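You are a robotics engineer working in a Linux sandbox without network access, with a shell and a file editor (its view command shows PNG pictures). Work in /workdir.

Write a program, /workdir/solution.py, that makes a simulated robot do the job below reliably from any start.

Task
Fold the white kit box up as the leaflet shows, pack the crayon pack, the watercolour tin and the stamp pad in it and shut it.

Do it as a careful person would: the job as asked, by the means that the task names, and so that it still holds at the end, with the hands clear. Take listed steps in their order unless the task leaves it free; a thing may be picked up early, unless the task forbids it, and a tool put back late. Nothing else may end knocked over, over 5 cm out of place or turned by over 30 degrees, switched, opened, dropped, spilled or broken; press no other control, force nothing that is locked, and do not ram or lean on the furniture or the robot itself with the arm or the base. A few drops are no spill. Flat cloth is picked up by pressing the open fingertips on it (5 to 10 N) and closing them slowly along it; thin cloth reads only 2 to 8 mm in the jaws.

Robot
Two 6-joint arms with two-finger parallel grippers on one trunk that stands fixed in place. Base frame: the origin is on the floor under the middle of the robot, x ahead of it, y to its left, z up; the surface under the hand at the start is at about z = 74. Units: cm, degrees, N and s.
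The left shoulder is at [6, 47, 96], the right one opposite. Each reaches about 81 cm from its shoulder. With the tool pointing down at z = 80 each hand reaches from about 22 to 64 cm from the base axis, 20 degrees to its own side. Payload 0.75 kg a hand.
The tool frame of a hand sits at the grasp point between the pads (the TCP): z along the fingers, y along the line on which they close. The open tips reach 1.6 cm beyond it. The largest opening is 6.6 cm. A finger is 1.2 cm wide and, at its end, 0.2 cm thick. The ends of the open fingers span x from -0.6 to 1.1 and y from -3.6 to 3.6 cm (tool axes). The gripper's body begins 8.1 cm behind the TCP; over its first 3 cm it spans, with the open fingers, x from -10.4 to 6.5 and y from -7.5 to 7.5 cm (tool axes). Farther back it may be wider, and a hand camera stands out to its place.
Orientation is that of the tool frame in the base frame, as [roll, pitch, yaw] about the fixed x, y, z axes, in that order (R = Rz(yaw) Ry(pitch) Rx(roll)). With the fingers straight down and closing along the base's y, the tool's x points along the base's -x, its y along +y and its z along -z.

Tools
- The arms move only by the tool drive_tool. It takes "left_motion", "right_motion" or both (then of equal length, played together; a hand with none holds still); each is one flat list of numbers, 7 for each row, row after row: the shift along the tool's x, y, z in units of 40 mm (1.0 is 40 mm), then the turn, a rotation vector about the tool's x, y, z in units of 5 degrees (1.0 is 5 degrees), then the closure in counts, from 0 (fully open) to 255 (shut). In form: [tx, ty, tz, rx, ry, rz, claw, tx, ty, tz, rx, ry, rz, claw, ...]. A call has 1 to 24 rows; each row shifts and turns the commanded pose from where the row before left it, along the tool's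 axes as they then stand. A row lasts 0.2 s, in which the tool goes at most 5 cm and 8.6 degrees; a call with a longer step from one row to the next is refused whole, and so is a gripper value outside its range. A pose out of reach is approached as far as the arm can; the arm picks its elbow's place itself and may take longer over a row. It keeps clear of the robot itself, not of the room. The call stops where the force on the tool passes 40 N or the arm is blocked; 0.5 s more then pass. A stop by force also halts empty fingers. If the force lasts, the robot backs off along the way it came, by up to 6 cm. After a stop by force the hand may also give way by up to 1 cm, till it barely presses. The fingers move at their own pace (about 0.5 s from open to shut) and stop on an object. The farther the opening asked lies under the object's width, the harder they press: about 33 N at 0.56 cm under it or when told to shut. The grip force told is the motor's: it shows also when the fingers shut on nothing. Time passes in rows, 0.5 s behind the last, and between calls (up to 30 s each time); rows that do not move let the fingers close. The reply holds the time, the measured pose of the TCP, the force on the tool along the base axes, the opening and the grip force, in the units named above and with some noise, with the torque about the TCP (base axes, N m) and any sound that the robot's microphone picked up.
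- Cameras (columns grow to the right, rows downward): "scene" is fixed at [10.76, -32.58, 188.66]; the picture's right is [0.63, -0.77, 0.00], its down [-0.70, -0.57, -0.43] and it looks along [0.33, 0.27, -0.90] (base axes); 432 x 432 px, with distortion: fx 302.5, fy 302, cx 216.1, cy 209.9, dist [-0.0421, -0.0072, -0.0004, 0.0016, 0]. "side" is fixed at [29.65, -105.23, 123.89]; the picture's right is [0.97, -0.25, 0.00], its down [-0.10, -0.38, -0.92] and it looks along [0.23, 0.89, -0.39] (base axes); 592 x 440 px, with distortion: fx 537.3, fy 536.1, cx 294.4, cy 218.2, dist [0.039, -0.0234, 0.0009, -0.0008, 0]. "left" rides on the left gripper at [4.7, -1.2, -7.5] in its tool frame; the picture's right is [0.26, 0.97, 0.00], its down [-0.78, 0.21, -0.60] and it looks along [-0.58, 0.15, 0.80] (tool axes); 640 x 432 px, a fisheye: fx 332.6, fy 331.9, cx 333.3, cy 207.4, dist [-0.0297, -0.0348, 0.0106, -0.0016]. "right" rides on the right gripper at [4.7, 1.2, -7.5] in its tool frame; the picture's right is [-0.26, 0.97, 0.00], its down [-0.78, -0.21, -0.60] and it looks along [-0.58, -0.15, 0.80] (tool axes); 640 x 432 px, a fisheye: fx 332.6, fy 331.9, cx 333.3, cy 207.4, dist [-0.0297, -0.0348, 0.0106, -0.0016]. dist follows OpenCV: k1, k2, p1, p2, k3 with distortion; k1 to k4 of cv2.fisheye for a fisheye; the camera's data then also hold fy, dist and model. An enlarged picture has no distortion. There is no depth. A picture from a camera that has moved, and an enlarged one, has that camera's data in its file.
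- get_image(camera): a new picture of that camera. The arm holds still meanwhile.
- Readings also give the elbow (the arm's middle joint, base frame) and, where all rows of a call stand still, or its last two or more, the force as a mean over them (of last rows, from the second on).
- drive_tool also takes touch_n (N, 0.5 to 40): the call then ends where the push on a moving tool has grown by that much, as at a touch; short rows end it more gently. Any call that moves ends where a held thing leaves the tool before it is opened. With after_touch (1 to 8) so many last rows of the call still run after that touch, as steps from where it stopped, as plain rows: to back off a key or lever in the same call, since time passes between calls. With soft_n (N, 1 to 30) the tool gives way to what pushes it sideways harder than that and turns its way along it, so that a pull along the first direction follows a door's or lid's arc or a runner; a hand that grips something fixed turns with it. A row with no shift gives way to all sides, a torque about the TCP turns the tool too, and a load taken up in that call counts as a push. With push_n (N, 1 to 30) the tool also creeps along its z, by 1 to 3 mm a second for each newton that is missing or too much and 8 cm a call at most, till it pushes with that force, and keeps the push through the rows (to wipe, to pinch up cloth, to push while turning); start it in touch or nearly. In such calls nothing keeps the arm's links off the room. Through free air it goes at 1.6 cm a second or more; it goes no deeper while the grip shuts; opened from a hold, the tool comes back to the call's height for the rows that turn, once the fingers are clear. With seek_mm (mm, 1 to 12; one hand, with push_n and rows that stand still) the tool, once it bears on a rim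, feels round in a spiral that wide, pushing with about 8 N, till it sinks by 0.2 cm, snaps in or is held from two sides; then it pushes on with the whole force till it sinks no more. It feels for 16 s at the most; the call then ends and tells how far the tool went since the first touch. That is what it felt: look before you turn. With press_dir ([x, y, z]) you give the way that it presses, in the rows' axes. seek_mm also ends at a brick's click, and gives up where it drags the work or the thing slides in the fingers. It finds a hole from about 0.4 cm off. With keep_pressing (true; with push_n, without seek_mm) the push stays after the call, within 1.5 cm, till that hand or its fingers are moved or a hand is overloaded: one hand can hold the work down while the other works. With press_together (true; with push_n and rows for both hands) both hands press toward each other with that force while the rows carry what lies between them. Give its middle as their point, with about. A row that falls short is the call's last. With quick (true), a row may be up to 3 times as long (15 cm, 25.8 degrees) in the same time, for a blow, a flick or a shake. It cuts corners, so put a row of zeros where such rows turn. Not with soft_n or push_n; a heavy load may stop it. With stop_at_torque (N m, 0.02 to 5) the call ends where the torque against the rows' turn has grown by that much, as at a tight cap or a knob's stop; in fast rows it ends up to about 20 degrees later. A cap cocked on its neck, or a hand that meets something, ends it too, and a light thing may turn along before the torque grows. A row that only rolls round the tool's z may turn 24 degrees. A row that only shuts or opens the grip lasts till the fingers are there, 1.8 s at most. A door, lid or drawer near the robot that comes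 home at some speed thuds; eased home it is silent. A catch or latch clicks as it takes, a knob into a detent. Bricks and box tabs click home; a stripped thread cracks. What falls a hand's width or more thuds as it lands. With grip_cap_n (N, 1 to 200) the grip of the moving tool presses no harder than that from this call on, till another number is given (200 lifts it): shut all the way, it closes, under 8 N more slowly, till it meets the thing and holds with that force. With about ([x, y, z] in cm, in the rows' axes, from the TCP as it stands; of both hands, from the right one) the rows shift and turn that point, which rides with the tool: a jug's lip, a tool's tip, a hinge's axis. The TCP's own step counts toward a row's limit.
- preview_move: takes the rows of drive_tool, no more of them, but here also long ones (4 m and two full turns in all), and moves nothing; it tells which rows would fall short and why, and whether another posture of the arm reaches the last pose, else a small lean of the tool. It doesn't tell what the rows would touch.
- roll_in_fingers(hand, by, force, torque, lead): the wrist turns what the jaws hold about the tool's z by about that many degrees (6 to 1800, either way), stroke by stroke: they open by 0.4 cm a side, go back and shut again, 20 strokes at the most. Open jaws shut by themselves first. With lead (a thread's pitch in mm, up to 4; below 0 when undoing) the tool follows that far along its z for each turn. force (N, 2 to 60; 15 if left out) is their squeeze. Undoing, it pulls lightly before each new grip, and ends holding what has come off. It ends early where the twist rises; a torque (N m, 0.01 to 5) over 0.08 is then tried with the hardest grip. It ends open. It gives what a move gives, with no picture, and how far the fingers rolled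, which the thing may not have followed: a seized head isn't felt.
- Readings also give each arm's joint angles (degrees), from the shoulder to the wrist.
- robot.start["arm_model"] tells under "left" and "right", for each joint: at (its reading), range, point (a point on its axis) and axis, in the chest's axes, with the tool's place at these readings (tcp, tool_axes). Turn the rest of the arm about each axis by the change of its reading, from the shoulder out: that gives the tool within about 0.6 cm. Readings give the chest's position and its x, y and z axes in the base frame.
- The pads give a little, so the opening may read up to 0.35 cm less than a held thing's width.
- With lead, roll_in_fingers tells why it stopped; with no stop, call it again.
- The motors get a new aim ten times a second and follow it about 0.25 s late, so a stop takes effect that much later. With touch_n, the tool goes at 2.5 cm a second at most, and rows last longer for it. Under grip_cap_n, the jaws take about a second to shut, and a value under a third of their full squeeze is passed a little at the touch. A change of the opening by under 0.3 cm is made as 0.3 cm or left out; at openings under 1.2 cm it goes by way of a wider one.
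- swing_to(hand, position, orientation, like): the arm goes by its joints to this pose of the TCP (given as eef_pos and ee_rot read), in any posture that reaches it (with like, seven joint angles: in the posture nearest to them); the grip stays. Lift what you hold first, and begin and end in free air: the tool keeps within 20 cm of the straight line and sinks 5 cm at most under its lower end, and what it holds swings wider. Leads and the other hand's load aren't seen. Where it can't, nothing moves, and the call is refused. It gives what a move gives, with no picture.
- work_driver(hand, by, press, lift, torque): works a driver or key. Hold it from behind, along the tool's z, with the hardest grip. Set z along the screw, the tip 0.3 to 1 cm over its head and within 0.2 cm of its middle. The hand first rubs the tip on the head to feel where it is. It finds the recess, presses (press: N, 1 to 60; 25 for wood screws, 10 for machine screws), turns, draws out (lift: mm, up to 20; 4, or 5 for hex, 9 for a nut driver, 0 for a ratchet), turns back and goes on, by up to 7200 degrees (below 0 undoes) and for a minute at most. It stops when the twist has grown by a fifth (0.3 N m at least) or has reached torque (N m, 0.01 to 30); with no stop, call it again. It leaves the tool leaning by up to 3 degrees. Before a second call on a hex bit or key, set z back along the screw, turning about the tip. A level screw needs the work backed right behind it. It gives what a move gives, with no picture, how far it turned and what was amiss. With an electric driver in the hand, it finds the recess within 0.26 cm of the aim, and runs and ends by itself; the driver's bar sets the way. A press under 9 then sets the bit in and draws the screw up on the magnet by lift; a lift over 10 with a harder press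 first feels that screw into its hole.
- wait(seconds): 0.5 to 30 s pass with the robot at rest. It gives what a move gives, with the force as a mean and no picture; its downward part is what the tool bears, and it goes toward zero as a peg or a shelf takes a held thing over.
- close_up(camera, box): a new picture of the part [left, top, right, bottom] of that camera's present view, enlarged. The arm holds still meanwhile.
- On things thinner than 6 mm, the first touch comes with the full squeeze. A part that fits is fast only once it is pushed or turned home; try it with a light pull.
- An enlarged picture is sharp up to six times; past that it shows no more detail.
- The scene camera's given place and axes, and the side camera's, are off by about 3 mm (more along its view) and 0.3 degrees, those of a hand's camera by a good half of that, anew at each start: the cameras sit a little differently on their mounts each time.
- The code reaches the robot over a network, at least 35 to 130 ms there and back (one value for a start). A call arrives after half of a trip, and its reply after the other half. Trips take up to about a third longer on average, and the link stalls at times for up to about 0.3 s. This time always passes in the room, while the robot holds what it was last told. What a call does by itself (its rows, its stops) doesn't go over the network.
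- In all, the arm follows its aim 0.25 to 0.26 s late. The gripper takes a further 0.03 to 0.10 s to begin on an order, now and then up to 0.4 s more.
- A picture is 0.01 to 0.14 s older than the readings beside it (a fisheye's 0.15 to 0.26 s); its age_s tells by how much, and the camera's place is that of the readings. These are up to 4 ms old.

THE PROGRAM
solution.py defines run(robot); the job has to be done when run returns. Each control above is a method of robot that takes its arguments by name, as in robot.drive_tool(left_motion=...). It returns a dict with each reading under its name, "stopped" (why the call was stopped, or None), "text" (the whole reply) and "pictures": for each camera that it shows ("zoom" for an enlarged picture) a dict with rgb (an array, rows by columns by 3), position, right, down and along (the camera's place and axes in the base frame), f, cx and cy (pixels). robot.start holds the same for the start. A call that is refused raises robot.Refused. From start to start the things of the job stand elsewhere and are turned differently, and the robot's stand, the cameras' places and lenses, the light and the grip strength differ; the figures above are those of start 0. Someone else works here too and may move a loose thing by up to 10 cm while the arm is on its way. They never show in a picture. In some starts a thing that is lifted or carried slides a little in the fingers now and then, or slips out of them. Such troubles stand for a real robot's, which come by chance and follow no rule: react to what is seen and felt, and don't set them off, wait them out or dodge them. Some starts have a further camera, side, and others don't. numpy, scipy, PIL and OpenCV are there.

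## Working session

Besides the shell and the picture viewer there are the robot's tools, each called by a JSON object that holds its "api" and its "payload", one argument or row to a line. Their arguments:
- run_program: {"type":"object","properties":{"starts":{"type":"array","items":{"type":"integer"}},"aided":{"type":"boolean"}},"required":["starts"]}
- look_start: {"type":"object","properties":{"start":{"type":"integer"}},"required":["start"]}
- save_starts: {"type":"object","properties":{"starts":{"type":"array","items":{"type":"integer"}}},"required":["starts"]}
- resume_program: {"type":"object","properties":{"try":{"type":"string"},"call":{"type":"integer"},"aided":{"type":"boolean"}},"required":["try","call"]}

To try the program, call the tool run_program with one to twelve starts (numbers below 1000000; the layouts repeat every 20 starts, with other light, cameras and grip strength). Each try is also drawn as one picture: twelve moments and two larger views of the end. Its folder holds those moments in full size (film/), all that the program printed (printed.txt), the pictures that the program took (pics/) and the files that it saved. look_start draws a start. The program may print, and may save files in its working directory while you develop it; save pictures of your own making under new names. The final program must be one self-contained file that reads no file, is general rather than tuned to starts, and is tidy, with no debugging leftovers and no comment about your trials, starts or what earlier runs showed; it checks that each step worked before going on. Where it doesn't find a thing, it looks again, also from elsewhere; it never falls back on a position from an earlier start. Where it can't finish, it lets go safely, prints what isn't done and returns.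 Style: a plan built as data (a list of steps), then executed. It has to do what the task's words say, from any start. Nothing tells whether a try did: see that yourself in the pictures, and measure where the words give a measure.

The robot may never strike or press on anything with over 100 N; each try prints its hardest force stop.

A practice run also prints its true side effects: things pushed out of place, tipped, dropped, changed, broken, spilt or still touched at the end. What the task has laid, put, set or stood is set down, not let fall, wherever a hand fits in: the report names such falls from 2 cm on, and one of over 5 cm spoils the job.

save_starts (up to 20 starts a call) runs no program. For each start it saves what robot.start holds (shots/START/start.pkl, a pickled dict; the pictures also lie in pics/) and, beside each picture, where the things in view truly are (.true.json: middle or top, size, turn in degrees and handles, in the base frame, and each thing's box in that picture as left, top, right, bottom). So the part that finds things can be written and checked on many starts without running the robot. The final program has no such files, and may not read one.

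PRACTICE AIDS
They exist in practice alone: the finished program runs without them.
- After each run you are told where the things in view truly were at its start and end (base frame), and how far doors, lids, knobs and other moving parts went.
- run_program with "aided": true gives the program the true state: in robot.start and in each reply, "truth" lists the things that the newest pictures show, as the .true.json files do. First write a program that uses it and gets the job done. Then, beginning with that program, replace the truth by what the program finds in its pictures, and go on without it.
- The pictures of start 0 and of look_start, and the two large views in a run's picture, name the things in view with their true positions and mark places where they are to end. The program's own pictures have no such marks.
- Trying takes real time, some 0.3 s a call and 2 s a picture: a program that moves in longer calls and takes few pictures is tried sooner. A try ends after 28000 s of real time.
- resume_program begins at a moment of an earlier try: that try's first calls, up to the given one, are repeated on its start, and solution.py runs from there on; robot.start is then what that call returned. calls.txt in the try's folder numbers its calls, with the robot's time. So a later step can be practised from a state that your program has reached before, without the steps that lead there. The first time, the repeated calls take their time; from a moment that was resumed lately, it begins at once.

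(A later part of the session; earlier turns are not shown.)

```bash
cd /workdir; wc -l src/*.py dev/*.py; cat build.sh; cat src/a_geometry.py
```

```text
   222 src/a_geometry.py
   170 src/b_box.py
   389 src/c_vision.py
   259 src/d_arms.py
   582 src/e_steps.py
   112 src/f_plan.py
    18 dev/S.py
    30 dev/V.py
    82 dev/box.py
    41 dev/chain.py
   266 dev/ctl.py
    33 dev/dry.py
    46 dev/dry2.py
    44 dev/ev.py
    23 dev/fitk.py
    75 dev/geo.py
   198 dev/hook.py
    21 dev/lib0.py
    51 dev/lid.py
    15 dev/mont.py
    53 dev/opt.py
    17 dev/ov.py
     8 dev/raw.py
    14 dev/rect.py
    39 dev/scan.py
   131 dev/steps.py
  2939 total
#!/bin/bash
# ./build.sh                 final program
# ./build.sh MODE [pics=1] [last=N] [resume=RUN:MARK] [extra=FILE]   with the development hook (MODE truth|vision)
cd /workdir; cat src/a_geometry.py src/b_box.py src/c_vision.py src/d_arms.py src/e_steps.py src/f_plan.py > solution.py
[ -z "$1" ] && exit
mode=$1; shift; pics=0; last=99; resume=; extra=
for a in "$@"; do eval "$a"; done
cat dev/hook.py >> solution.py
echo "MODE, PICTURES, LAST, RESUME = '$mode', $pics, $last, None" >> solution.py
if [ -n "$resume" ]; then r=$(ls -d /workdir/runs/${resume%%:*}* | head -1); k=${resume##*:}; [[ $k =~ ^[0-9]+$ ]] || k="'$k'"
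  echo "RESUME = ('$r', $k)" >> solution.py; python3 -c "import pickle;print('$(basename $r)', 'call', pickle.load(open('$r/marks.pkl','rb'))[$k]['n'])"; fi
[ -n "$extra" ] && cat $extra >> solution.py
true
"""Fold the kit box, pack the three goods in it and shut it.

Lengths are in cm, angles in degrees, forces in N. The file holds, in this order: the geometry
of the robot and of the box, the vision, the arm control, the steps and the plan.
"""
import itertools
import re
from collections import namedtuple
from functools import lru_cache

import cv2
import numpy as np
from scipy.spatial import ConvexHull
from scipy.spatial.transform import Rotation


class Setback(Exception):
    """A step did not go as planned; the hands let go and it is tried afresh."""


# ---------------------------------------------------------------- basic geometry

X, Y, Z = np.eye(3)
TABLE = 74.0
LEFT, RIGHT = HANDS = ("left", "right")


def unit(vector):
    return np.asarray(vector, float) / np.linalg.norm(vector)


def from_rotvec(radians):
    return cv2.Rodrigues(np.asarray(radians, float))[0]


def to_rotvec(matrix):
    return Rotation.from_matrix(matrix).as_rotvec()


def rot(axis, degrees):
    return from_rotvec(unit(axis) * np.radians(degrees))


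def wrap(degrees):
    return (degrees + 180) % 360 - 180


def angle_between(first, second):
    return np.degrees(np.linalg.norm(to_rotvec(first.T @ second)))


def corners(xs, ys, zs):
    return np.array(list(itertools.product(xs, ys, zs)), float)


def along(start, end, spacing):
    """Points from start to end, both included, at most `spacing` apart."""
    return np.linspace(start, end, int(np.linalg.norm(np.subtract(end, start)) / spacing) + 2)


# ---------------------------------------------------------------- the robot

OPEN = 6.6
TIP = np.array([0.3, 0.0, 1.6])
SHOULDER = {LEFT: np.array([6.0, 47.0, 96.0]), RIGHT: np.array([6.0, -47.0, 96.0])}
MIRROR = {LEFT: -1, RIGHT: 1}
UPPER_ARM, ELBOW_BEND, FOREARM, HAND = 30.594, 11.31, 30.0, 20.0
JOINT_MIN = np.array([-175, -104, 2, -175, -105, -175])
JOINT_MAX = np.array([175, 70, 178, 175, 126, 175])
FINGER = np.vstack([corners([-0.2, 0.85], [0, 0.2], [1.6]), corners([-2.6, 1.9], [0, 1.9], [-3.2]),
                    corners([3.1], [0.4, 2.7], [-5.0, -6.5]), corners([-3.7], [0, 2.7], [-6.5, -8.2]),
                    corners([1.5], [0, 2.7], [-8.2])])


class Pose(namedtuple("Pose", "p R opening")):
    """Place and axes of a tool, and the opening of its jaws."""

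    @property
    def tip(self):
        return self.p + self.R @ TIP

    def shifted(self, by):
        return self._replace(p=self.p + by)

    def backed(self, distance):
        return self.shifted(-distance * self.R[:, 2])

    def opened(self, opening):
        return self._replace(opening=opening)

    def toward(self, other, share):
        turn = from_rotvec(to_rotvec(self.R.T @ other.R) * share)
        return Pose(self.p + (other.p - self.p) * share, self.R @ turn,
                    self.opening + (other.opening - self.opening) * share)


def tool_at(point, axes, opening=0.0, spot=TIP):
    """The pose that puts a spot of the tool, by default the fingertips' middle, at a point."""
    return Pose(np.asarray(point, float) - axes @ spot, axes, opening)


def tool_axes(pointing, closing):
    z = unit(pointing)
    y = unit(closing - z * (closing @ z))
    return np.column_stack([np.cross(y, z), y, z])


def aim(heading, dip, roll=0):
    """Axes of a tool pointing `dip` below a heading; at roll 0 its jaws close level."""
    return rot(Z, heading) @ rot(Y, 90 + dip) @ rot(Z, roll)


def forward(hand, q):
    """TCP, tool axes, wrist and elbow at the six joint angles q."""
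    sign = MIRROR[hand]
    waist = rot(Z, sign * q[0])
    elbow = SHOULDER[hand] + waist @ rot(Y, q[1] + ELBOW_BEND)[:, 2] * UPPER_ARM
    forearm = waist @ rot(Y, q[1] + q[2])
    wrist = elbow + forearm[:, 2] * FOREARM
    axes = forearm @ rot(Z, sign * q[3]) @ rot(Y, q[4]) @ rot(Z, sign * q[5])
    return wrist + axes[:, 2] * HAND, axes, wrist, elbow


def postures(hand, pose):
    """The two sets of joint angles that give a pose (none beyond reach), limits not heeded."""
    sign = MIRROR[hand]
    wrist = pose.p - pose.R[:, 2] * HAND - SHOULDER[hand]
    cosine = (wrist @ wrist - UPPER_ARM ** 2 - FOREARM ** 2) / (2 * UPPER_ARM * FOREARM)
    if cosine > 1:
        return []
    bend = np.arccos(cosine)
    lean = (np.arctan2(np.hypot(wrist[0], wrist[1]), wrist[2])
            - np.arctan2(FOREARM * np.sin(bend), UPPER_ARM + FOREARM * np.cos(bend)))
    heading, lean, bend = np.degrees([np.arctan2(wrist[1], wrist[0]), lean, bend])
    m = (rot(Z, heading) @ rot(Y, lean + bend)).T @ pose.R
    roll, pitch, spin = np.degrees([np.arctan2(m[1, 2], m[0, 2]), np.arccos(np.clip(m[2, 2], -1, 1)),
                                    np.arctan2(m[2, 1], -m[2, 0])])
    arm = [sign * heading, lean - ELBOW_BEND, bend + ELBOW_BEND]
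    return [np.array(arm + [sign * roll, pitch, sign * spin]),
            np.array(arm + [wrap(sign * roll + 180), -pitch, wrap(sign * spin + 180)])]


def follow(hand, way, q):
    """Joint angles along a way that is begun near q, or None where it is out of reach."""
    track = []
    for pose in way:
        choices = [q + wrap(choice - q) for choice in postures(hand, pose) if choice[4] * q[4] > 0]
        if not choices:
            return None
        q = choices[0]
        track.append(q)
    return np.array(track)


def jacobian(hand, q):
    """Metres that the TCP goes for each radian of each joint."""
    here = forward(hand, q)[0]
    return np.column_stack([forward(hand, q + step)[0] - here for step in np.eye(6) * 0.01]) / np.radians(1)


Solid = namedtuple("Solid", "planes points")


def solid(vertices):
    hull = ConvexHull(vertices)
    edges = {tuple(sorted(pair)) for face in hull.simplices for pair in itertools.combinations(face, 2)}
    points = np.vstack([along(vertices[a], vertices[b], 1.2) for a, b in edges])
    return Solid(np.unique(hull.equations.round(4), axis=0), np.unique(points.round(1), axis=0))


@lru_cache(maxsize=None)
def hand_solids(hand, opening):
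    """Convex parts of a hand in its tool frame: the two fingers, then the body and the cameras."""
    finger = FINGER + [0, opening / 2, 0]
    camera = 1.2 * MIRROR[hand]
    return [solid(part) for part in (
        finger, finger * [1, -1, 1],
        corners([-3.2, 1.6], [-7.5, 7.5], [-7.2, -10.6]),
        corners([-3.2, 3.2], [-3.0, 3.0], [-10.6, -23.0]),
        corners([-11.2, -6.3], [-2.2, 2.2], [-9.8, -14.0]),
        corners([3.9, 6.4], [camera - 1.1, camera + 1.1], [-7.2, -9.6]))]


WHOLE_HAND, BODY_ONLY = slice(None), slice(2, None)


def hand_points(hand, pose, parts=WHOLE_HAND):
    solids = hand_solids(hand, round(pose.opening * 4) / 4)[parts]
    return np.vstack([part.points for part in solids]) @ pose.R.T + pose.p


def hand_gap(hand, pose, points, parts=WHOLE_HAND):
    """About how far the nearest of some points is from a hand; negative inside it."""
    local = (points - pose.p) @ pose.R
    return min((local @ part.planes[:, :3].T + part.planes[:, 3]).max(1).min()
               for part in hand_solids(hand, round(pose.opening * 4) / 4)[parts])


def forearm_points(hand, pose):
    choices = postures(hand, pose)
    return along(*forward(hand, choices[0])[2:], 3.0) if choices else pose.p[None]


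def arms_gap(poses):
    """Room between the two arms."""
    gaps = []
    for hand, other in (HANDS, HANDS[::-1]):
        gaps.append(hand_gap(hand, poses[hand], hand_points(other, poses[other])))
        gaps.append(hand_gap(hand, poses[hand], forearm_points(other, poses[other])) - 3.0)
    return min(gaps)


# Lower and upper corners of the space that hands and box stay out of: the robot's stand, and
# the back and the left end of the table, where other things are kept.
STAND = ([-40, -70, 81.5], [18, 70, 83.3])
BACK_OF_TABLE = [([64, -18, 70], [95, 22, 85]), ([64, -60, 70], [95, -17, 98])]
LEFT_END = ([26, 21, 70], [66, 45, 76.6])
KEEP_OUT = [STAND, *BACK_OF_TABLE, LEFT_END]


def room_gap(points, zones=KEEP_OUT):
    return min(np.maximum(low - points, points - high).max(1).min() for low, high in zones)
```

```bash
cd /workdir; cat src/b_box.py
```

```text
# ---------------------------------------------------------------- the box
# The flat blank has axes u and v: the base lies at the origin, the front wall toward +v, the lid
# toward -v, the "near" side toward -u. Every other panel hangs on its parent by a crease.

CARD = 0.27
Panel = namedtuple("Panel", "parent pivot axis outline")


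def mirrored(half):
    return half + [(-u, v) for u, v in half[::-1]]


def blank_panels():
    panels = {
        "base": Panel(None, (0, 0), (1, 0), mirrored([(9.4, -8.15), (9.4, 8.15)])),
        "front": Panel("base", (0, 8.15), (1, 0), mirrored([(9.4, 8.15), (9.4, 13.46)])),
        "top": Panel("front", (0, 13.46), (1, 0), mirrored([(9.1, 13.46), (9.1, 14.12)])),
        "inner": Panel("top", (0, 14.12), (1, 0), mirrored([(9.1, 14.12), (8.87, 19.3)])),
        "back": Panel("base", (0, -8.15), (-1, 0), mirrored([(9.3, -8.15), (9.3, -13.47)])),
        "lid": Panel("back", (0, -13.47), (-1, 0), mirrored([(8.95, -13.47), (8.95, -28.75)])),
        "flap": Panel("lid", (0, -28.75), (-1, 0), mirrored([(8.56, -28.75), (7.3, -33.42)]))}
    side = [(9.4, -7.85), (14.72, -7.85), (14.72, 7.85), (9.4, 7.85)]
    ear = [(9.65, 7.82), (14.54, 7.82), (14.54, 11.8), (13.5, 13.86), (9.65, 13.86)]
    wing = [(8.95, -14.0), (10.7, -14.9), (12.1, -16.5), (13.5, -19.1), (13.5, -26.35), (8.95, -28.1)]
    for name, s in (("near", -1), ("far", 1)):
        panels[name] = Panel("base", (9.4 * s, 0), (0, -s), [(u * s, v) for u, v in side])
        for end, t in (("front", 1), ("back", -1)):
            panels[f"{name} {end} ear"] = Panel(name, (0, 7.82 * t), (t, 0), [(u * s, v * t) for u, v in ear])
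        panels[f"{name} wing"] = Panel("lid", (8.95 * s, 0), (0, -s), [(u * s, v) for u, v in wing])
    return panels


class Shape:
    """Flat convex panels joined by creases. Their borders are cut into stretches for the eyes to find."""

    def __init__(self, panels, thickness):
        self.panels, self.thickness, self.names = panels, thickness, list(panels)
        self.rims = np.zeros((len(panels), 6, 3))  # the half planes that bound each panel
        self.points, stretches = {}, []
        for index, (name, panel) in enumerate(panels.items()):
            ring, rim_points = np.array([(u, v, 0.0) for u, v in panel.outline]), []
            for side, (a, b) in enumerate(zip(ring, np.roll(ring, -1, 0))):
                outward = unit(np.cross(b - a, Z))
                outward *= np.sign(outward @ (a - ring.mean(0)))
                self.rims[index, side] = *outward[:2], -outward @ a
                count = round(np.linalg.norm(b - a) / 3.2 + 0.15)
                stretches += [(index, outward, a + np.outer((i + np.linspace(0.12, 0.88, 5)) / count, b - a))
                              for i in range(count)]
                rim_points.append(along(a, b, 1.0)[:-1])
            grid = corners(*(along(low, high, 1.8) for low, high in zip(ring.min(0)[:2], ring.max(0))), [0])
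            self.points[name] = np.vstack([*rim_points, grid[self.contain(grid)[index]]])
        self.owner, self.outward, self.stretches = map(np.array, zip(*stretches))
        self.joined = self.contain(self.stretches[:, 2] + 0.05 * self.outward) | (thickness == 0)
        self.carried = np.array([[self.hangs_on(name, crease) for crease in self.names[1:]] for name in self.names])

    def contain(self, points):
        """For each panel, which points of the flat layout lie on it."""
        return (points[..., :2] @ self.rims[:, :, :2].transpose(0, 2, 1) + self.rims[:, None, :, 2] <= 0).all(-1)

    def hangs_on(self, name, crease):
        return name is not None and (name == crease or self.hangs_on(self.panels[name].parent, crease))


BLANK = Shape(blank_panels(), CARD)
CREASES = BLANK.names[1:]
WINGS = ["near wing", "far wing"]


def side_of(panel):
    return -1 if panel.startswith("near") else 1


class Box:
    """A state of the box, or of one of the goods: middle and axes of its base, and the angle of every crease."""

    def __init__(self, middle, axes, angles=None, shape=BLANK):
        self.middle, self.axes, self.shape = np.array(middle, float), axes, shape
        self.angles = {**dict.fromkeys(shape.names[1:], 0.0), **(angles or {})}
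        self.frames = {"base": (axes, self.middle)}

    def __call__(self, u, v, z=0.0):
        return self.point("base", u, v, z)

    @property
    def heading(self):
        return np.degrees(np.arctan2(self.axes[1, 0], self.axes[0, 0]))

    @property
    def place(self):
        return self.middle[0], self.middle[1], self.heading

    def frame(self, name):
        """Axes and origin that take flat coordinates on a panel into the room."""
        if name not in self.frames:
            panel = self.shape.panels[name]
            axes, origin = self.frame(panel.parent)
            turn, pivot = rot([*panel.axis, 0], self.angles[name]), np.array([*panel.pivot, 0.0])
            self.frames[name] = axes @ turn, origin + axes @ (pivot - turn @ pivot)
        return self.frames[name]

    def point(self, name, u, v, z=0.0):
        axes, origin = self.frame(name)
        return origin + axes @ [u, v, z]

    def local(self, point, name="base"):
        axes, origin = self.frame(name)
        return (point - origin) @ axes

    def direction(self, u, v, z=0.0):
        return self.axes @ [u, v, z]

    def points(self, names=None):
        return np.vstack([self.shape.points[name] @ self.frame(name)[0].T + self.frame(name)[1]
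                          for name in names or self.shape.names])

    def folded(self, angles=None, **more):
        return Box(self.middle, self.axes, {**self.angles, **(angles or {}), **more}, self.shape)

    def placed(self, x, y, heading, lift=0.0):
        return Box([x, y, TABLE + CARD / 2 + lift], rot(Z, heading), self.angles, self.shape)

    def turned(self, axis, degrees, about):
        turn = rot(axis, degrees)
        return Box(about + turn @ (self.middle - about), turn @ self.axes, self.angles, self.shape)

    def changed(self, by):
        """The state after a change of its middle, of its axes and of the creases' angles, as one vector."""
        return Box(self.middle + by[:3], from_rotvec(np.radians(by[3:6])) @ self.axes,
                   {name: angle + more for (name, angle), more in zip(self.angles.items(), by[6:])}, self.shape)

    def change_to(self, other):
        return np.r_[other.middle - self.middle, np.degrees(to_rotvec(other.axes @ self.axes.T)),
                     [other.angles[name] - angle for name, angle in self.angles.items()]]

    def toward(self, other, share):
        return self.changed(self.change_to(other) * share)

    def until(self, other, count):
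        """The states that lead from this one to another."""
        return [self.toward(other, (i + 1) / count) for i in range(count)]


FLAT = Box([0, 0, TABLE + CARD / 2], np.eye(3))


def tipped_back(box, degrees):
    """The tray turned up about the back crease, while the back wall and the lid stay where they are."""
    return box.folded(back=box.angles["back"] + degrees).turned(box.direction(1, 0), degrees, box(0, -8.15))


# ---------------------------------------------------------------- the goods

Goods = namedtuple("Goods", "name size hue")
CRAYONS = Goods("crayon pack", (9.6, 5.2, 1.6), 50)
TIN = Goods("watercolour tin", (11.2, 5.0, 1.7), 220)
PAD = Goods("stamp pad", (7.8, 5.2, 1.8), 356)


@lru_cache(maxsize=None)
def block(goods):
    """One of the goods as a shut box at the origin, with its length along u."""
    u, v, height = goods.size[0] / 2, goods.size[1] / 2, goods.size[2]
    panels = {"base": Panel(None, (0, 0), (1, 0), mirrored([(u, -v), (u, v)]))}
    for s in (-1, 1):
        panels[f"side {s}"] = Panel("base", (0, s * v), (s, 0), mirrored([(u, s * v), (u, s * (v + height))]))
        panels[f"end {s}"] = Panel("base", (s * u, 0), (0, -s), [(s * a, b) for b, a in mirrored([(v, u), (v, u + height)])])
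    panels["top"] = Panel("side 1", (0, v + height), (1, 0), mirrored([(u, v + height), (u, 3 * v + height)]))
    return Box([0, 0, 0], np.eye(3), dict.fromkeys(list(panels)[1:], 90.0), Shape(panels, 0))
```

```bash
cd /workdir; cat src/c_vision.py
```

```text
# ---------------------------------------------------------------- the eyes
# A state is projected into all pictures, and edges are looked for across each visible stretch of
# its borders. A beam search picks the edges that agree with each other, and so corrects the state,
# the places of the fixed cameras and the readings of the arms together.

FIXED_CAMERAS = ("scene", "side")
CAMERAS = (*FIXED_CAMERAS, *HANDS)
SLOTS = {camera: slice(6 * index, 6 * index + 6) for index, camera in enumerate(CAMERAS)}
# Standard deviations. A fixed camera is off by a shift and a turn, an arm by its six joint angles.
LASTING_ERRORS = np.array([0.3, 0.3, 0.45, 0.3, 0.3, 0.3] * 2 + [0.9, 0.6, 0.6, 2.5, 1.2, 2.5] * 2)
PASSING_ERRORS = np.array([0.02, 0.02, 0.02, 0.02, 0.02, 0.02] * 2 + [0.35, 0.4, 0.35, 0.4, 0.5, 0.5] * 2)
STILL_SPREAD = np.array([1.0, 1.0, 0.4, 2.5, 2.5, 3.0] + [6.0 if crease in ("back", "lid") else 4.0 for crease in CREASES])
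MOVED_SPREAD = np.array([1.5, 1.5, 0.8, 4.0, 4.0, 5.0] + [4.0 if crease == "top" else 10.0 for crease in CREASES])
GOODS_SPREAD = np.array([1.2, 1.2, 0.8, 3.0, 3.0, 8.0] + [0.01] * 5)
EDGE_NOISE = 0.13
TAP, CHOICES, BEAM = 0.1, 6, 40  # spacing of the samples across a border; edges and hypotheses kept
WORK_AREA = ([25, -42, TABLE], [65, 42, TABLE])
Fit = namedtuple("Fit", "state errors covariance score seen found")


def ramp(values, low, high):
    return np.clip((values - low) / (high - low), 0, 1)


def normed(vectors):
    return vectors / np.linalg.norm(vectors, axis=-1, keepdims=True)


def twists(axes, points):
    """The motions of one degree about each of some lines, as a turn and the origin's shift."""
    return np.radians(np.hstack([axes, np.cross(points, axes)]))


def free_twists(point):
    return np.vstack([np.eye(3, 6, 3), twists(np.eye(3), point)])


def state_twists(state):
    creases = [(state.frame(name)[0] @ [*panel.axis, 0], state.point(name, *panel.pivot))
               for name, panel in state.shape.panels.items() if panel.parent]
    return np.vstack([free_twists(state.middle), twists(*map(np.array, zip(*creases)))])


def joint_twists(hand, q):
    _, axes, wrist, elbow = forward(hand, q)
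    level, forearm = rot(Z, MIRROR[hand] * q[0])[:, 1], unit(wrist - elbow)
    pitch = rot(forearm, MIRROR[hand] * q[3]) @ level
    return twists(np.array([Z * MIRROR[hand], level, level, forearm * MIRROR[hand], pitch, axes[:, 2] * MIRROR[hand]]),
                  np.array([SHOULDER[hand], SHOULDER[hand], elbow, wrist, wrist, wrist]))


def robot_solids(arms):
    """Points that span the convex parts of the robot, with some margin."""
    cube = corners(*[[-1, 1]] * 3)
    solids = [np.vstack([along(a, b, 10.0) for a, b in itertools.combinations(corners(*zip(*STAND)), 2)])]
    for hand in HANDS:
        pose, (wrist, elbow) = arms.reached(hand), forward(hand, arms.read_joints(hand))[2:]
        solids += [(part.points[::3, None] + 0.35 * cube).reshape(-1, 3) @ pose.R.T + pose.p
                   for part in hand_solids(hand, round(pose.opening * 4) / 4)]
        for a, b, radius in ((wrist, elbow, 3.5), (elbow, SHOULDER[hand], 4.5), (SHOULDER[hand], SHOULDER[hand] - Z * 9, 8)):
            solids.append((along(a, b, 8.0)[:, None] + radius * cube).reshape(-1, 3))
    return solids


def pixels(picture, local):
    """Where points, given in a camera's own axes, lie in its picture."""
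    if picture.get("model") == "fisheye":
        radius = np.hypot(local[..., 0], local[..., 1]) + 1e-9
        angle = np.minimum(np.arctan2(radius, local[..., 2]), 1.5)
        scale = angle * np.polyval([*picture["dist"][::-1], 1], angle ** 2) / radius
    else:
        scale = 1 / np.maximum(local[..., 2], 1.0)
    return local[..., :2] * scale[..., None] * [picture["f"], picture.get("fy", picture["f"])] + [picture["cx"], picture["cy"]]


def camera_axes(picture):
    return np.column_stack([picture[axis] for axis in ("right", "down", "along")])


class View:
    """One picture, and the place of its camera."""

    def __init__(self, camera, picture, white, arms, errors):
        self.camera, self.picture = camera, picture
        if camera in HANDS:
            self.q, self.tool = arms.read_joints(camera), arms.read_pose(camera)
        self.locate(errors)
        self.rgb = (cv2.GaussianBlur(picture["rgb"].astype(np.float32), (0, 0), 0.7) + 8) / np.float32(white + 8)
        self.light = np.log(self.rgb.mean(2))
        self.blue = cv2.GaussianBlur(np.log(self.rgb[..., 2] / self.rgb[..., 0]), (0, 0), 0.8)
        near_robot = np.zeros(self.light.shape, np.uint8)
        for points in robot_solids(arms):
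            points = points[(points - self.position) @ self.axes[:, 2] > 1]
            if len(points):
                cv2.fillConvexPoly(near_robot, cv2.convexHull(np.int32(self.pixels(points))), 1)
        dark = (self.light < -2.4) | (near_robot > 0) & (self.light < np.where(np.abs(self.blue) < 0.13, -0.65, -1.7))
        dark = cv2.morphologyEx(np.uint8(dark), cv2.MORPH_OPEN, np.ones((5, 5)))
        self.clear = 1 - np.float32(cv2.dilate(dark, np.ones((7, 7))))

    def locate(self, errors):
        error, place, axes = errors[SLOTS[self.camera]], np.array(self.picture["position"]), camera_axes(self.picture)
        if self.camera in HANDS:
            true = Pose(*forward(self.camera, self.q + error)[:2], 0)
            turn = true.R @ self.tool.R.T
            self.position, self.axes = true.p + turn @ (place - self.tool.p), turn @ axes
            self.twists = joint_twists(self.camera, self.q + error)
        else:
            self.position, self.axes = place + error[:3], from_rotvec(np.radians(error[3:])) @ axes
            self.twists = free_twists(self.position)

    def pixels(self, points):
        return pixels(self.picture, (points - self.position) @ self.axes)

    def look_for(self, hue):
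        """Map what darkens at the thing's edge, what lies around it and what looks like it; card has no hue."""
        if hue is None:
            likeness = ramp(self.light, -0.9, -0.5) * ramp(np.abs(self.blue), 0.16, 0.08)
            maps = self.light, ramp(self.blue, 0.05, 0.2), likeness, self.clear
        else:
            hsv = cv2.cvtColor(self.rgb, cv2.COLOR_RGB2HSV)
            likeness = ramp(hsv[..., 1], 0.42, 0.6) * ramp(np.abs(wrap(hsv[..., 0] - hue)), 20, 10)
            maps = likeness / 2, 1 - likeness, likeness, np.maximum(self.clear, cv2.dilate(likeness, np.ones((5, 5))))
        self.maps = np.float32(np.dstack(maps))

    def sample(self, points):
        spots = np.float32(self.pixels(points)).reshape(-1, points.shape[-2], 2)
        return np.moveaxis(cv2.remap(self.maps, spots, None, cv2.INTER_LINEAR).reshape(*points.shape[:-1], 4), -1, 0)


def first_hits(state, eye, points):
    """For each panel, where the rays from an eye to some points meet it, as shares of their lengths."""
    axes, origins = map(np.array, zip(*map(state.frame, state.shape.names)))
    eyes, rays = np.einsum("pi,pij->pj", eye - origins, axes)[:, None], (points.reshape(-1, 3) - eye) @ axes
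    shares = -eyes[..., 2] / (rays[..., 2] + 1e-9)
    met = state.shape.contain(eyes + shares[..., None] * rays) & (shares > 0)
    return np.where(met, shares, np.inf).reshape(-1, *points.shape[:-1])


Borders = namedtuple("Borders", "owner points across face visible backed")


def visible_borders(state, view, whole=False):
    """The stretches of a state's borders that show as edges in a view."""
    shape = state.shape
    axes, origins = (np.array(part)[shape.owner] for part in zip(*map(state.frame, shape.names)))
    points = shape.stretches @ axes.transpose(0, 2, 1) + origins[:, None]
    outward, normal = np.einsum("sij,sj->si", axes, shape.outward), axes[:, :, 2]
    sight, tangent = normed(points[:, 2] - view.position), normed(points[:, -1] - points[:, 0])
    across = normed(np.cross(tangent, sight))
    across *= np.sign((across * outward).sum(1))[:, None]
    others = (np.arange(len(shape.names))[:, None] != shape.owner)[..., None]
    hidden = ((first_hits(state, view.position, points - 0.2 * outward[:, None]) < 1) & others).any(0)
    beyond = np.where(others, first_hits(state, view.position, points + 0.25 * across[:, None]), np.inf)
    folded_on = (np.isfinite(beyond) & shape.joined[..., None]).any(0)
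    spots, size = view.pixels(points), view.light.shape[::-1]
    visible = ~hidden & ~folded_on & (beyond.min(0) > 0.99) & (whole | ((spots > -40) & (spots < np.add(size, 40))).all(-1))
    keep = (visible.sum(1) >= 2) & (np.abs((tangent * sight).sum(1)) < 0.93)
    # The visible face ends this far from the middle of the card; a negative value leaves the cut in view.
    face = -np.sign((normal * sight).sum(1)) * (normal * across).sum(1)
    face = shape.thickness / 2 * np.where(shape.joined.any(0), 1, face)
    return Borders(*(part[keep] for part in (shape.owner, points, across, face, visible, np.isfinite(beyond).any(0))))


def edge_evidence(borders, view, reach):
    """How much speaks for each stretch's edge at each offset across it, and how much of the stretch is in the clear."""
    taps = round(reach / TAP) + 8
    offsets = np.abs(borders.face)[:, None] + TAP * np.arange(-taps, taps + 1)
    light, outside, likeness, clear = view.sample(borders.points[:, :, None] + (offsets[..., None] * borders.across[:, None])[:, None])

    def shifted(values, by):
        return np.roll(values, -by, -1)

    slope = shifted(light, 1) - shifted(light, -1)
    cut = np.round((borders.face - np.abs(borders.face)) / TAP).astype(int)
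    falling = np.take_along_axis(-slope, (np.arange(2 * taps + 1) + cut[:, None])[:, None], -1)
    falling, rising = (np.maximum(step - 0.02, 0) / (np.abs(step) + 0.12) for step in (falling, slope))
    parting = np.clip(shifted(outside, 2) - shifted(outside, -2), 0, 1)
    strength = np.where(borders.backed[..., None], np.where(cut[:, None, None] < 0, 0.6, 0.75) * (falling + rising),
                        0.65 * falling * (1 - shifted(outside, -4)) + 0.55 * parting)
    clear = clear * borders.visible[..., None]
    strength = (strength - 0.15) * clear
    slants = [sum(shifted(strength[:, row], round(slant * (row - 2) / 2)) for row in range(5)) - 0.06 * abs(slant)
              for slant in range(-4, 5)]
    return 1.5 * np.max(slants, 0)[:, 8:-8], clear[..., taps].mean(1)


def beam_search(rows, offsets, gains, mean, covariance):
    """The change that best explains the clues. Each has a row that tells how a change moves it, and
    some offsets at which it may lie, with what speaks for each."""
    noises = EDGE_NOISE ** 2 + (0.1 * offsets) ** 2
    means, covariances, scores = mean[None], covariance[None], np.zeros(1)
    for i in np.argsort(-gains[:, 0])[:np.sum(gains[:, 0] > 0.5)]:
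        leverage = covariances @ rows[i]
        variance = (leverage @ rows[i])[:, None] + noises[i]
        surprise = offsets[i] - (means @ rows[i])[:, None]
        matched = gains[i] - (surprise ** 2 / variance + np.log(variance / EDGE_NOISE ** 2)) / 2
        foretold = ((matched > 0) & (variance < 2 * noises[i])).any(1)
        options = scores[:, None] + np.c_[matched, np.where(foretold, -np.inf, 0)]
        best = np.argsort(-options, None)[:BEAM]
        parent, choice = np.unravel_index(best[options.flat[best] > options.max() - 12], options.shape)
        gain = leverage[parent] * np.c_[1 / variance, 0 * scores][parent, choice, None]
        means = means[parent] + gain * np.c_[surprise, 0 * scores][parent, choice, None]
        covariances, scores = covariances[parent] - gain[:, :, None] * leverage[parent, None], options[parent, choice]
    return means[0], covariances[0]


def motion_rows(state, owners, points, directions, camera=None, camera_twists=None):
    """How the state's changes and a camera's errors move points on panels along directions."""
    lines = np.hstack([np.cross(points, directions), directions])
    moved = np.hstack([np.ones((len(owners), 6)), state.shape.carried[owners]])
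    errors = np.zeros((len(owners), len(LASTING_ERRORS)))
    if camera:
        errors[:, SLOTS[camera]] = -lines @ camera_twists.T
    return np.hstack([lines @ state_twists(state).T * moved, errors])


def edge_clues(state, view, reach):
    borders = visible_borders(state, view)
    if len(borders.owner):
        evidence = edge_evidence(borders, view, reach)[0]
        peaks = np.where(evidence >= cv2.dilate(evidence, np.ones((1, 5))), evidence, 0)
        taps = np.argsort(-peaks, 1)[:, :CHOICES]
        yield (motion_rows(state, borders.owner, borders.points[:, 2], borders.across, view.camera, view.twists),
               TAP * (taps - evidence.shape[1] // 2), np.take_along_axis(peaks, taps, 1))


def contact_clues(rows, gaps, gain):
    return rows, np.repeat(gaps[:, None], CHOICES, 1), np.outer(np.full(len(gaps), gain), np.eye(CHOICES)[0])


def table_clues(state):
    """The corners of the base may well lie on the table, where they are close to it."""
    points = np.array([state(*corner) for corner in state.shape.panels["base"].outline])
    return contact_clues(motion_rows(state, [0] * 4, points, np.tile(Z, (4, 1))), TABLE + state.shape.thickness / 2 - points[:, 2], 3.0)


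def grip_clues(state, grip, q):
    """A pinched panel lies along the pads."""
    place, axes = forward(grip.hand, q)[:2]
    points, normal = place + np.array([[-2, 0, 1], [2, 0, 1], [0, 0, -1.5]]) @ axes.T, state.frame(grip.panel)[0][:, 2]
    rows = motion_rows(state, [state.shape.names.index(grip.panel)] * 3, points, np.tile(normal, (3, 1)),
                       grip.hand, joint_twists(grip.hand, q))
    return contact_clues(rows, state.local(points, grip.panel)[:, 2], 5.0)


def fit(start, errors, covariance, views, contacts):
    """Fit a state and the errors of cameras and arms to the views, given the covariance of both."""
    state, now, count = start, errors, len(covariance) - len(errors)
    for reach in (3.5, 1.0):
        clues = contacts(state, now)
        for view in views:
            view.locate(now)
            clues += edge_clues(state, view, reach)
        if not clues:
            return Fit(start, errors, covariance, -np.inf, *np.zeros((2, len(start.shape.names))))
        change, spread = beam_search(*map(np.concatenate, zip(*clues)), np.r_[state.change_to(start), errors - now], covariance)
        state, now = state.changed(change[:count]), now + change[count:]
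    tallies = np.zeros((3, len(state.shape.names)))
    for view in views:
        view.locate(now)
        borders = visible_borders(state, view)
        if len(borders.owner):
            evidence, clear = edge_evidence(borders, view, 2 * TAP)
            support, weight = np.maximum(evidence.max(1), 0), clear * np.where(borders.backed.any(1), 0.4, 1)
            for tally, values in zip(tallies, (support - 2.0 * weight, weight, weight * (support > 1.2 * clear))):
                np.add.at(tally, borders.owner, values)
    return Fit(state, now, spread, tallies[0].sum(), *tallies[1:])


def wanting(result, share, panels=slice(None)):
    """Whether less than this share of the borders in plain view has been found in the pictures."""
    return result.found[panels].sum() < share * result.seen[panels].sum() - 0.5


def likely_places(state, views, middles, headings, count=3):
    """The state moved to those of the given places and headings where it best covers what looks like it."""
    found = []
    for heading in headings:
        turned, scores = state.turned(Z, heading - state.heading, state.middle), 0
        shifts = np.c_[middles - state.middle[:2], np.zeros(len(middles))][:, None]
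        inside = turned.points()
        for view in views:
            borders = visible_borders(turned, view, whole=True)
            around = (borders.points[:, 2] + 1.3 * borders.across)[~borders.backed.any(1)]
            scores += view.sample(inside[::len(inside) // 60] + shifts)[2].mean(1) - view.sample(around + shifts)[2].mean(1)
        found.append((scores.max(), turned.changed(np.r_[shifts[scores.argmax(), 0], np.zeros(len(state.angles) + 3)])))
    return [place for _, place in sorted(found, key=lambda option: -option[0])[:count]]


def grid(low, high, spacing):
    return corners(*(along(a, b, spacing) for a, b in zip(low[:2], high)), [0])[:, :2]


class Eyes:
    """Takes the pictures, and keeps what they have told of the cameras and of the arms."""

    def __init__(self, arms):
        self.arms = arms
        self.fixed = {camera: picture for camera, picture in arms.robot.start["pictures"].items() if camera in FIXED_CAMERAS}
        self.white, self.box = {}, FLAT
        self.errors, self.covariance = np.zeros(len(LASTING_ERRORS)), np.diag(LASTING_ERRORS ** 2)

    def view(self, camera, points, hue):
        if camera in HANDS:
            reply = self.arms.robot.get_image(camera=camera)
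        else:
            whole = self.fixed[camera]
            spots = pixels(whole, (points[:, None] + corners(*[[-4, 4]] * 3) - whole["position"]) @ camera_axes(whole))
            window = np.clip([spots.min((0, 1)), spots.max((0, 1))], 0, whole["rgb"].shape[1::-1])
            reply = self.arms.robot.close_up(camera=camera, box=np.int32(window).ravel().tolist())
        picture = next(iter(reply["pictures"].values()))
        if camera not in self.white:
            colours = picture["rgb"].reshape(-1, 3)
            self.white[camera] = np.median(colours[colours.sum(1) >= np.percentile(colours.sum(1), 80)], 0)
        view = View(camera, picture, self.white[camera], self.arms, self.errors)
        view.look_for(hue)
        return view

    def views(self, points, hands, hue=None):
        """With one fixed camera alone, both hands' cameras have to give the depth."""
        return [self.view(camera, points, hue) for camera in (*self.fixed, *(hands if len(self.fixed) > 1 else HANDS))]

    def fit(self, start, spread, views, contacts=lambda state, errors: []):
        covariance = np.diag(np.r_[spread, PASSING_ERRORS] ** 2)
        covariance[len(spread):, len(spread):] += self.covariance
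        return fit(start, self.errors, covariance, views, contacts)

    def learn(self, result):
        """Keep the lasting part of the fitted errors, and tell the arms all of theirs."""
        count = len(self.errors)
        prior = self.covariance + np.diag(PASSING_ERRORS ** 2)
        gain = self.covariance @ np.linalg.inv(prior)
        self.errors = self.errors + gain @ (result.errors - self.errors)
        self.covariance = self.covariance - gain @ (prior - result.covariance[-count:, -count:]) @ gain.T
        self.covariance += np.diag(LASTING_ERRORS / 40) ** 2
        for hand in HANDS:
            self.arms.arm[hand].error = result.errors[SLOTS[hand]]

    def fit_box(self, expected, spread, views, grips, lost):
        """The best fit; where parts of it find no edges, other places and angles are tried as well."""
        def contacts(state, errors):
            return [table_clues(state), *(grip_clues(state, grip, self.arms.read_joints(grip.hand) + errors[SLOTS[grip.hand]])
                                          for grip in grips)]

        def better(starts):
            return max([best, *(self.fit(start, spread, views, contacts) for start in starts)], key=lambda result:
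                       result.score - 2.5 * np.log1p((expected.change_to(result.state) / spread) ** 2).sum())

        best = self.fit(expected, spread, views, contacts)
        if lost or wanting(best, 0.7):
            middles = grid(expected.middle - 13.5, expected.middle + 13.5, 1.5)
            headings = expected.heading + (np.arange(-180, 180, 6) if lost else np.arange(-42, 43, 6))
            best = better(likely_places(expected, views[:len(self.fixed)], middles, headings))
        if wanting(best, 0.8):
            best = better(tipped_back(best.state, by) for by in (-15, 15, 30))
        for index, crease in enumerate(CREASES):
            if crease != "top" and wanting(best, 0.65, BLANK.carried[:, index]):
                best = better(best.state.folded({crease: angle}) for angle in range(0, 125, 18))
        return best

    def find_box(self, expected, hands=(), grips=(), lost=False):
        """The box's state near the one expected, or anywhere if it is lost; None if nothing fits."""
        moved = np.abs(self.box.change_to(expected))
        spread = np.clip(STILL_SPREAD + 0.3 * moved, 0, MOVED_SPREAD)
        views = self.views(corners(*zip(*WORK_AREA)) if lost else expected.points(), hands)
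        best = self.fit_box(expected, spread, views, grips, lost)
        self.last = best, views
        if wanting(best, 0.6) or best.found.sum() < 10:
            return None
        self.learn(best)
        # An angle that the pictures hardly tell keeps its value, so that it cannot creep from look to look.
        change, doubt = expected.change_to(best.state), np.sqrt(np.diag(best.covariance))[:len(spread)]
        change[6:] *= (np.abs(change) > 2 * doubt ** 2 / spread)[6:]
        self.box = expected.changed(change)
        return self.box

    def find_goods(self, goods, expected=None, hands=()):
        """The state of one of the goods, near the one expected or anywhere on the table; None if nothing fits."""
        views = self.views(expected.points() if expected else corners(*zip(*WORK_AREA)), hands, goods.hue)
        starts = [expected] if expected else likely_places(
            block(goods).placed(0, 0, 0, 0.6), views[:len(self.fixed)], grid(*WORK_AREA, 1.5), np.arange(-180, 0, 15))
        best = max((self.fit(start, GOODS_SPREAD, views) for start in starts), key=lambda result: result.score)
        self.last = best, views
        if wanting(best, 0.65) or best.found.sum() < 4:
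            return None
        self.learn(best)
        return best.state
```

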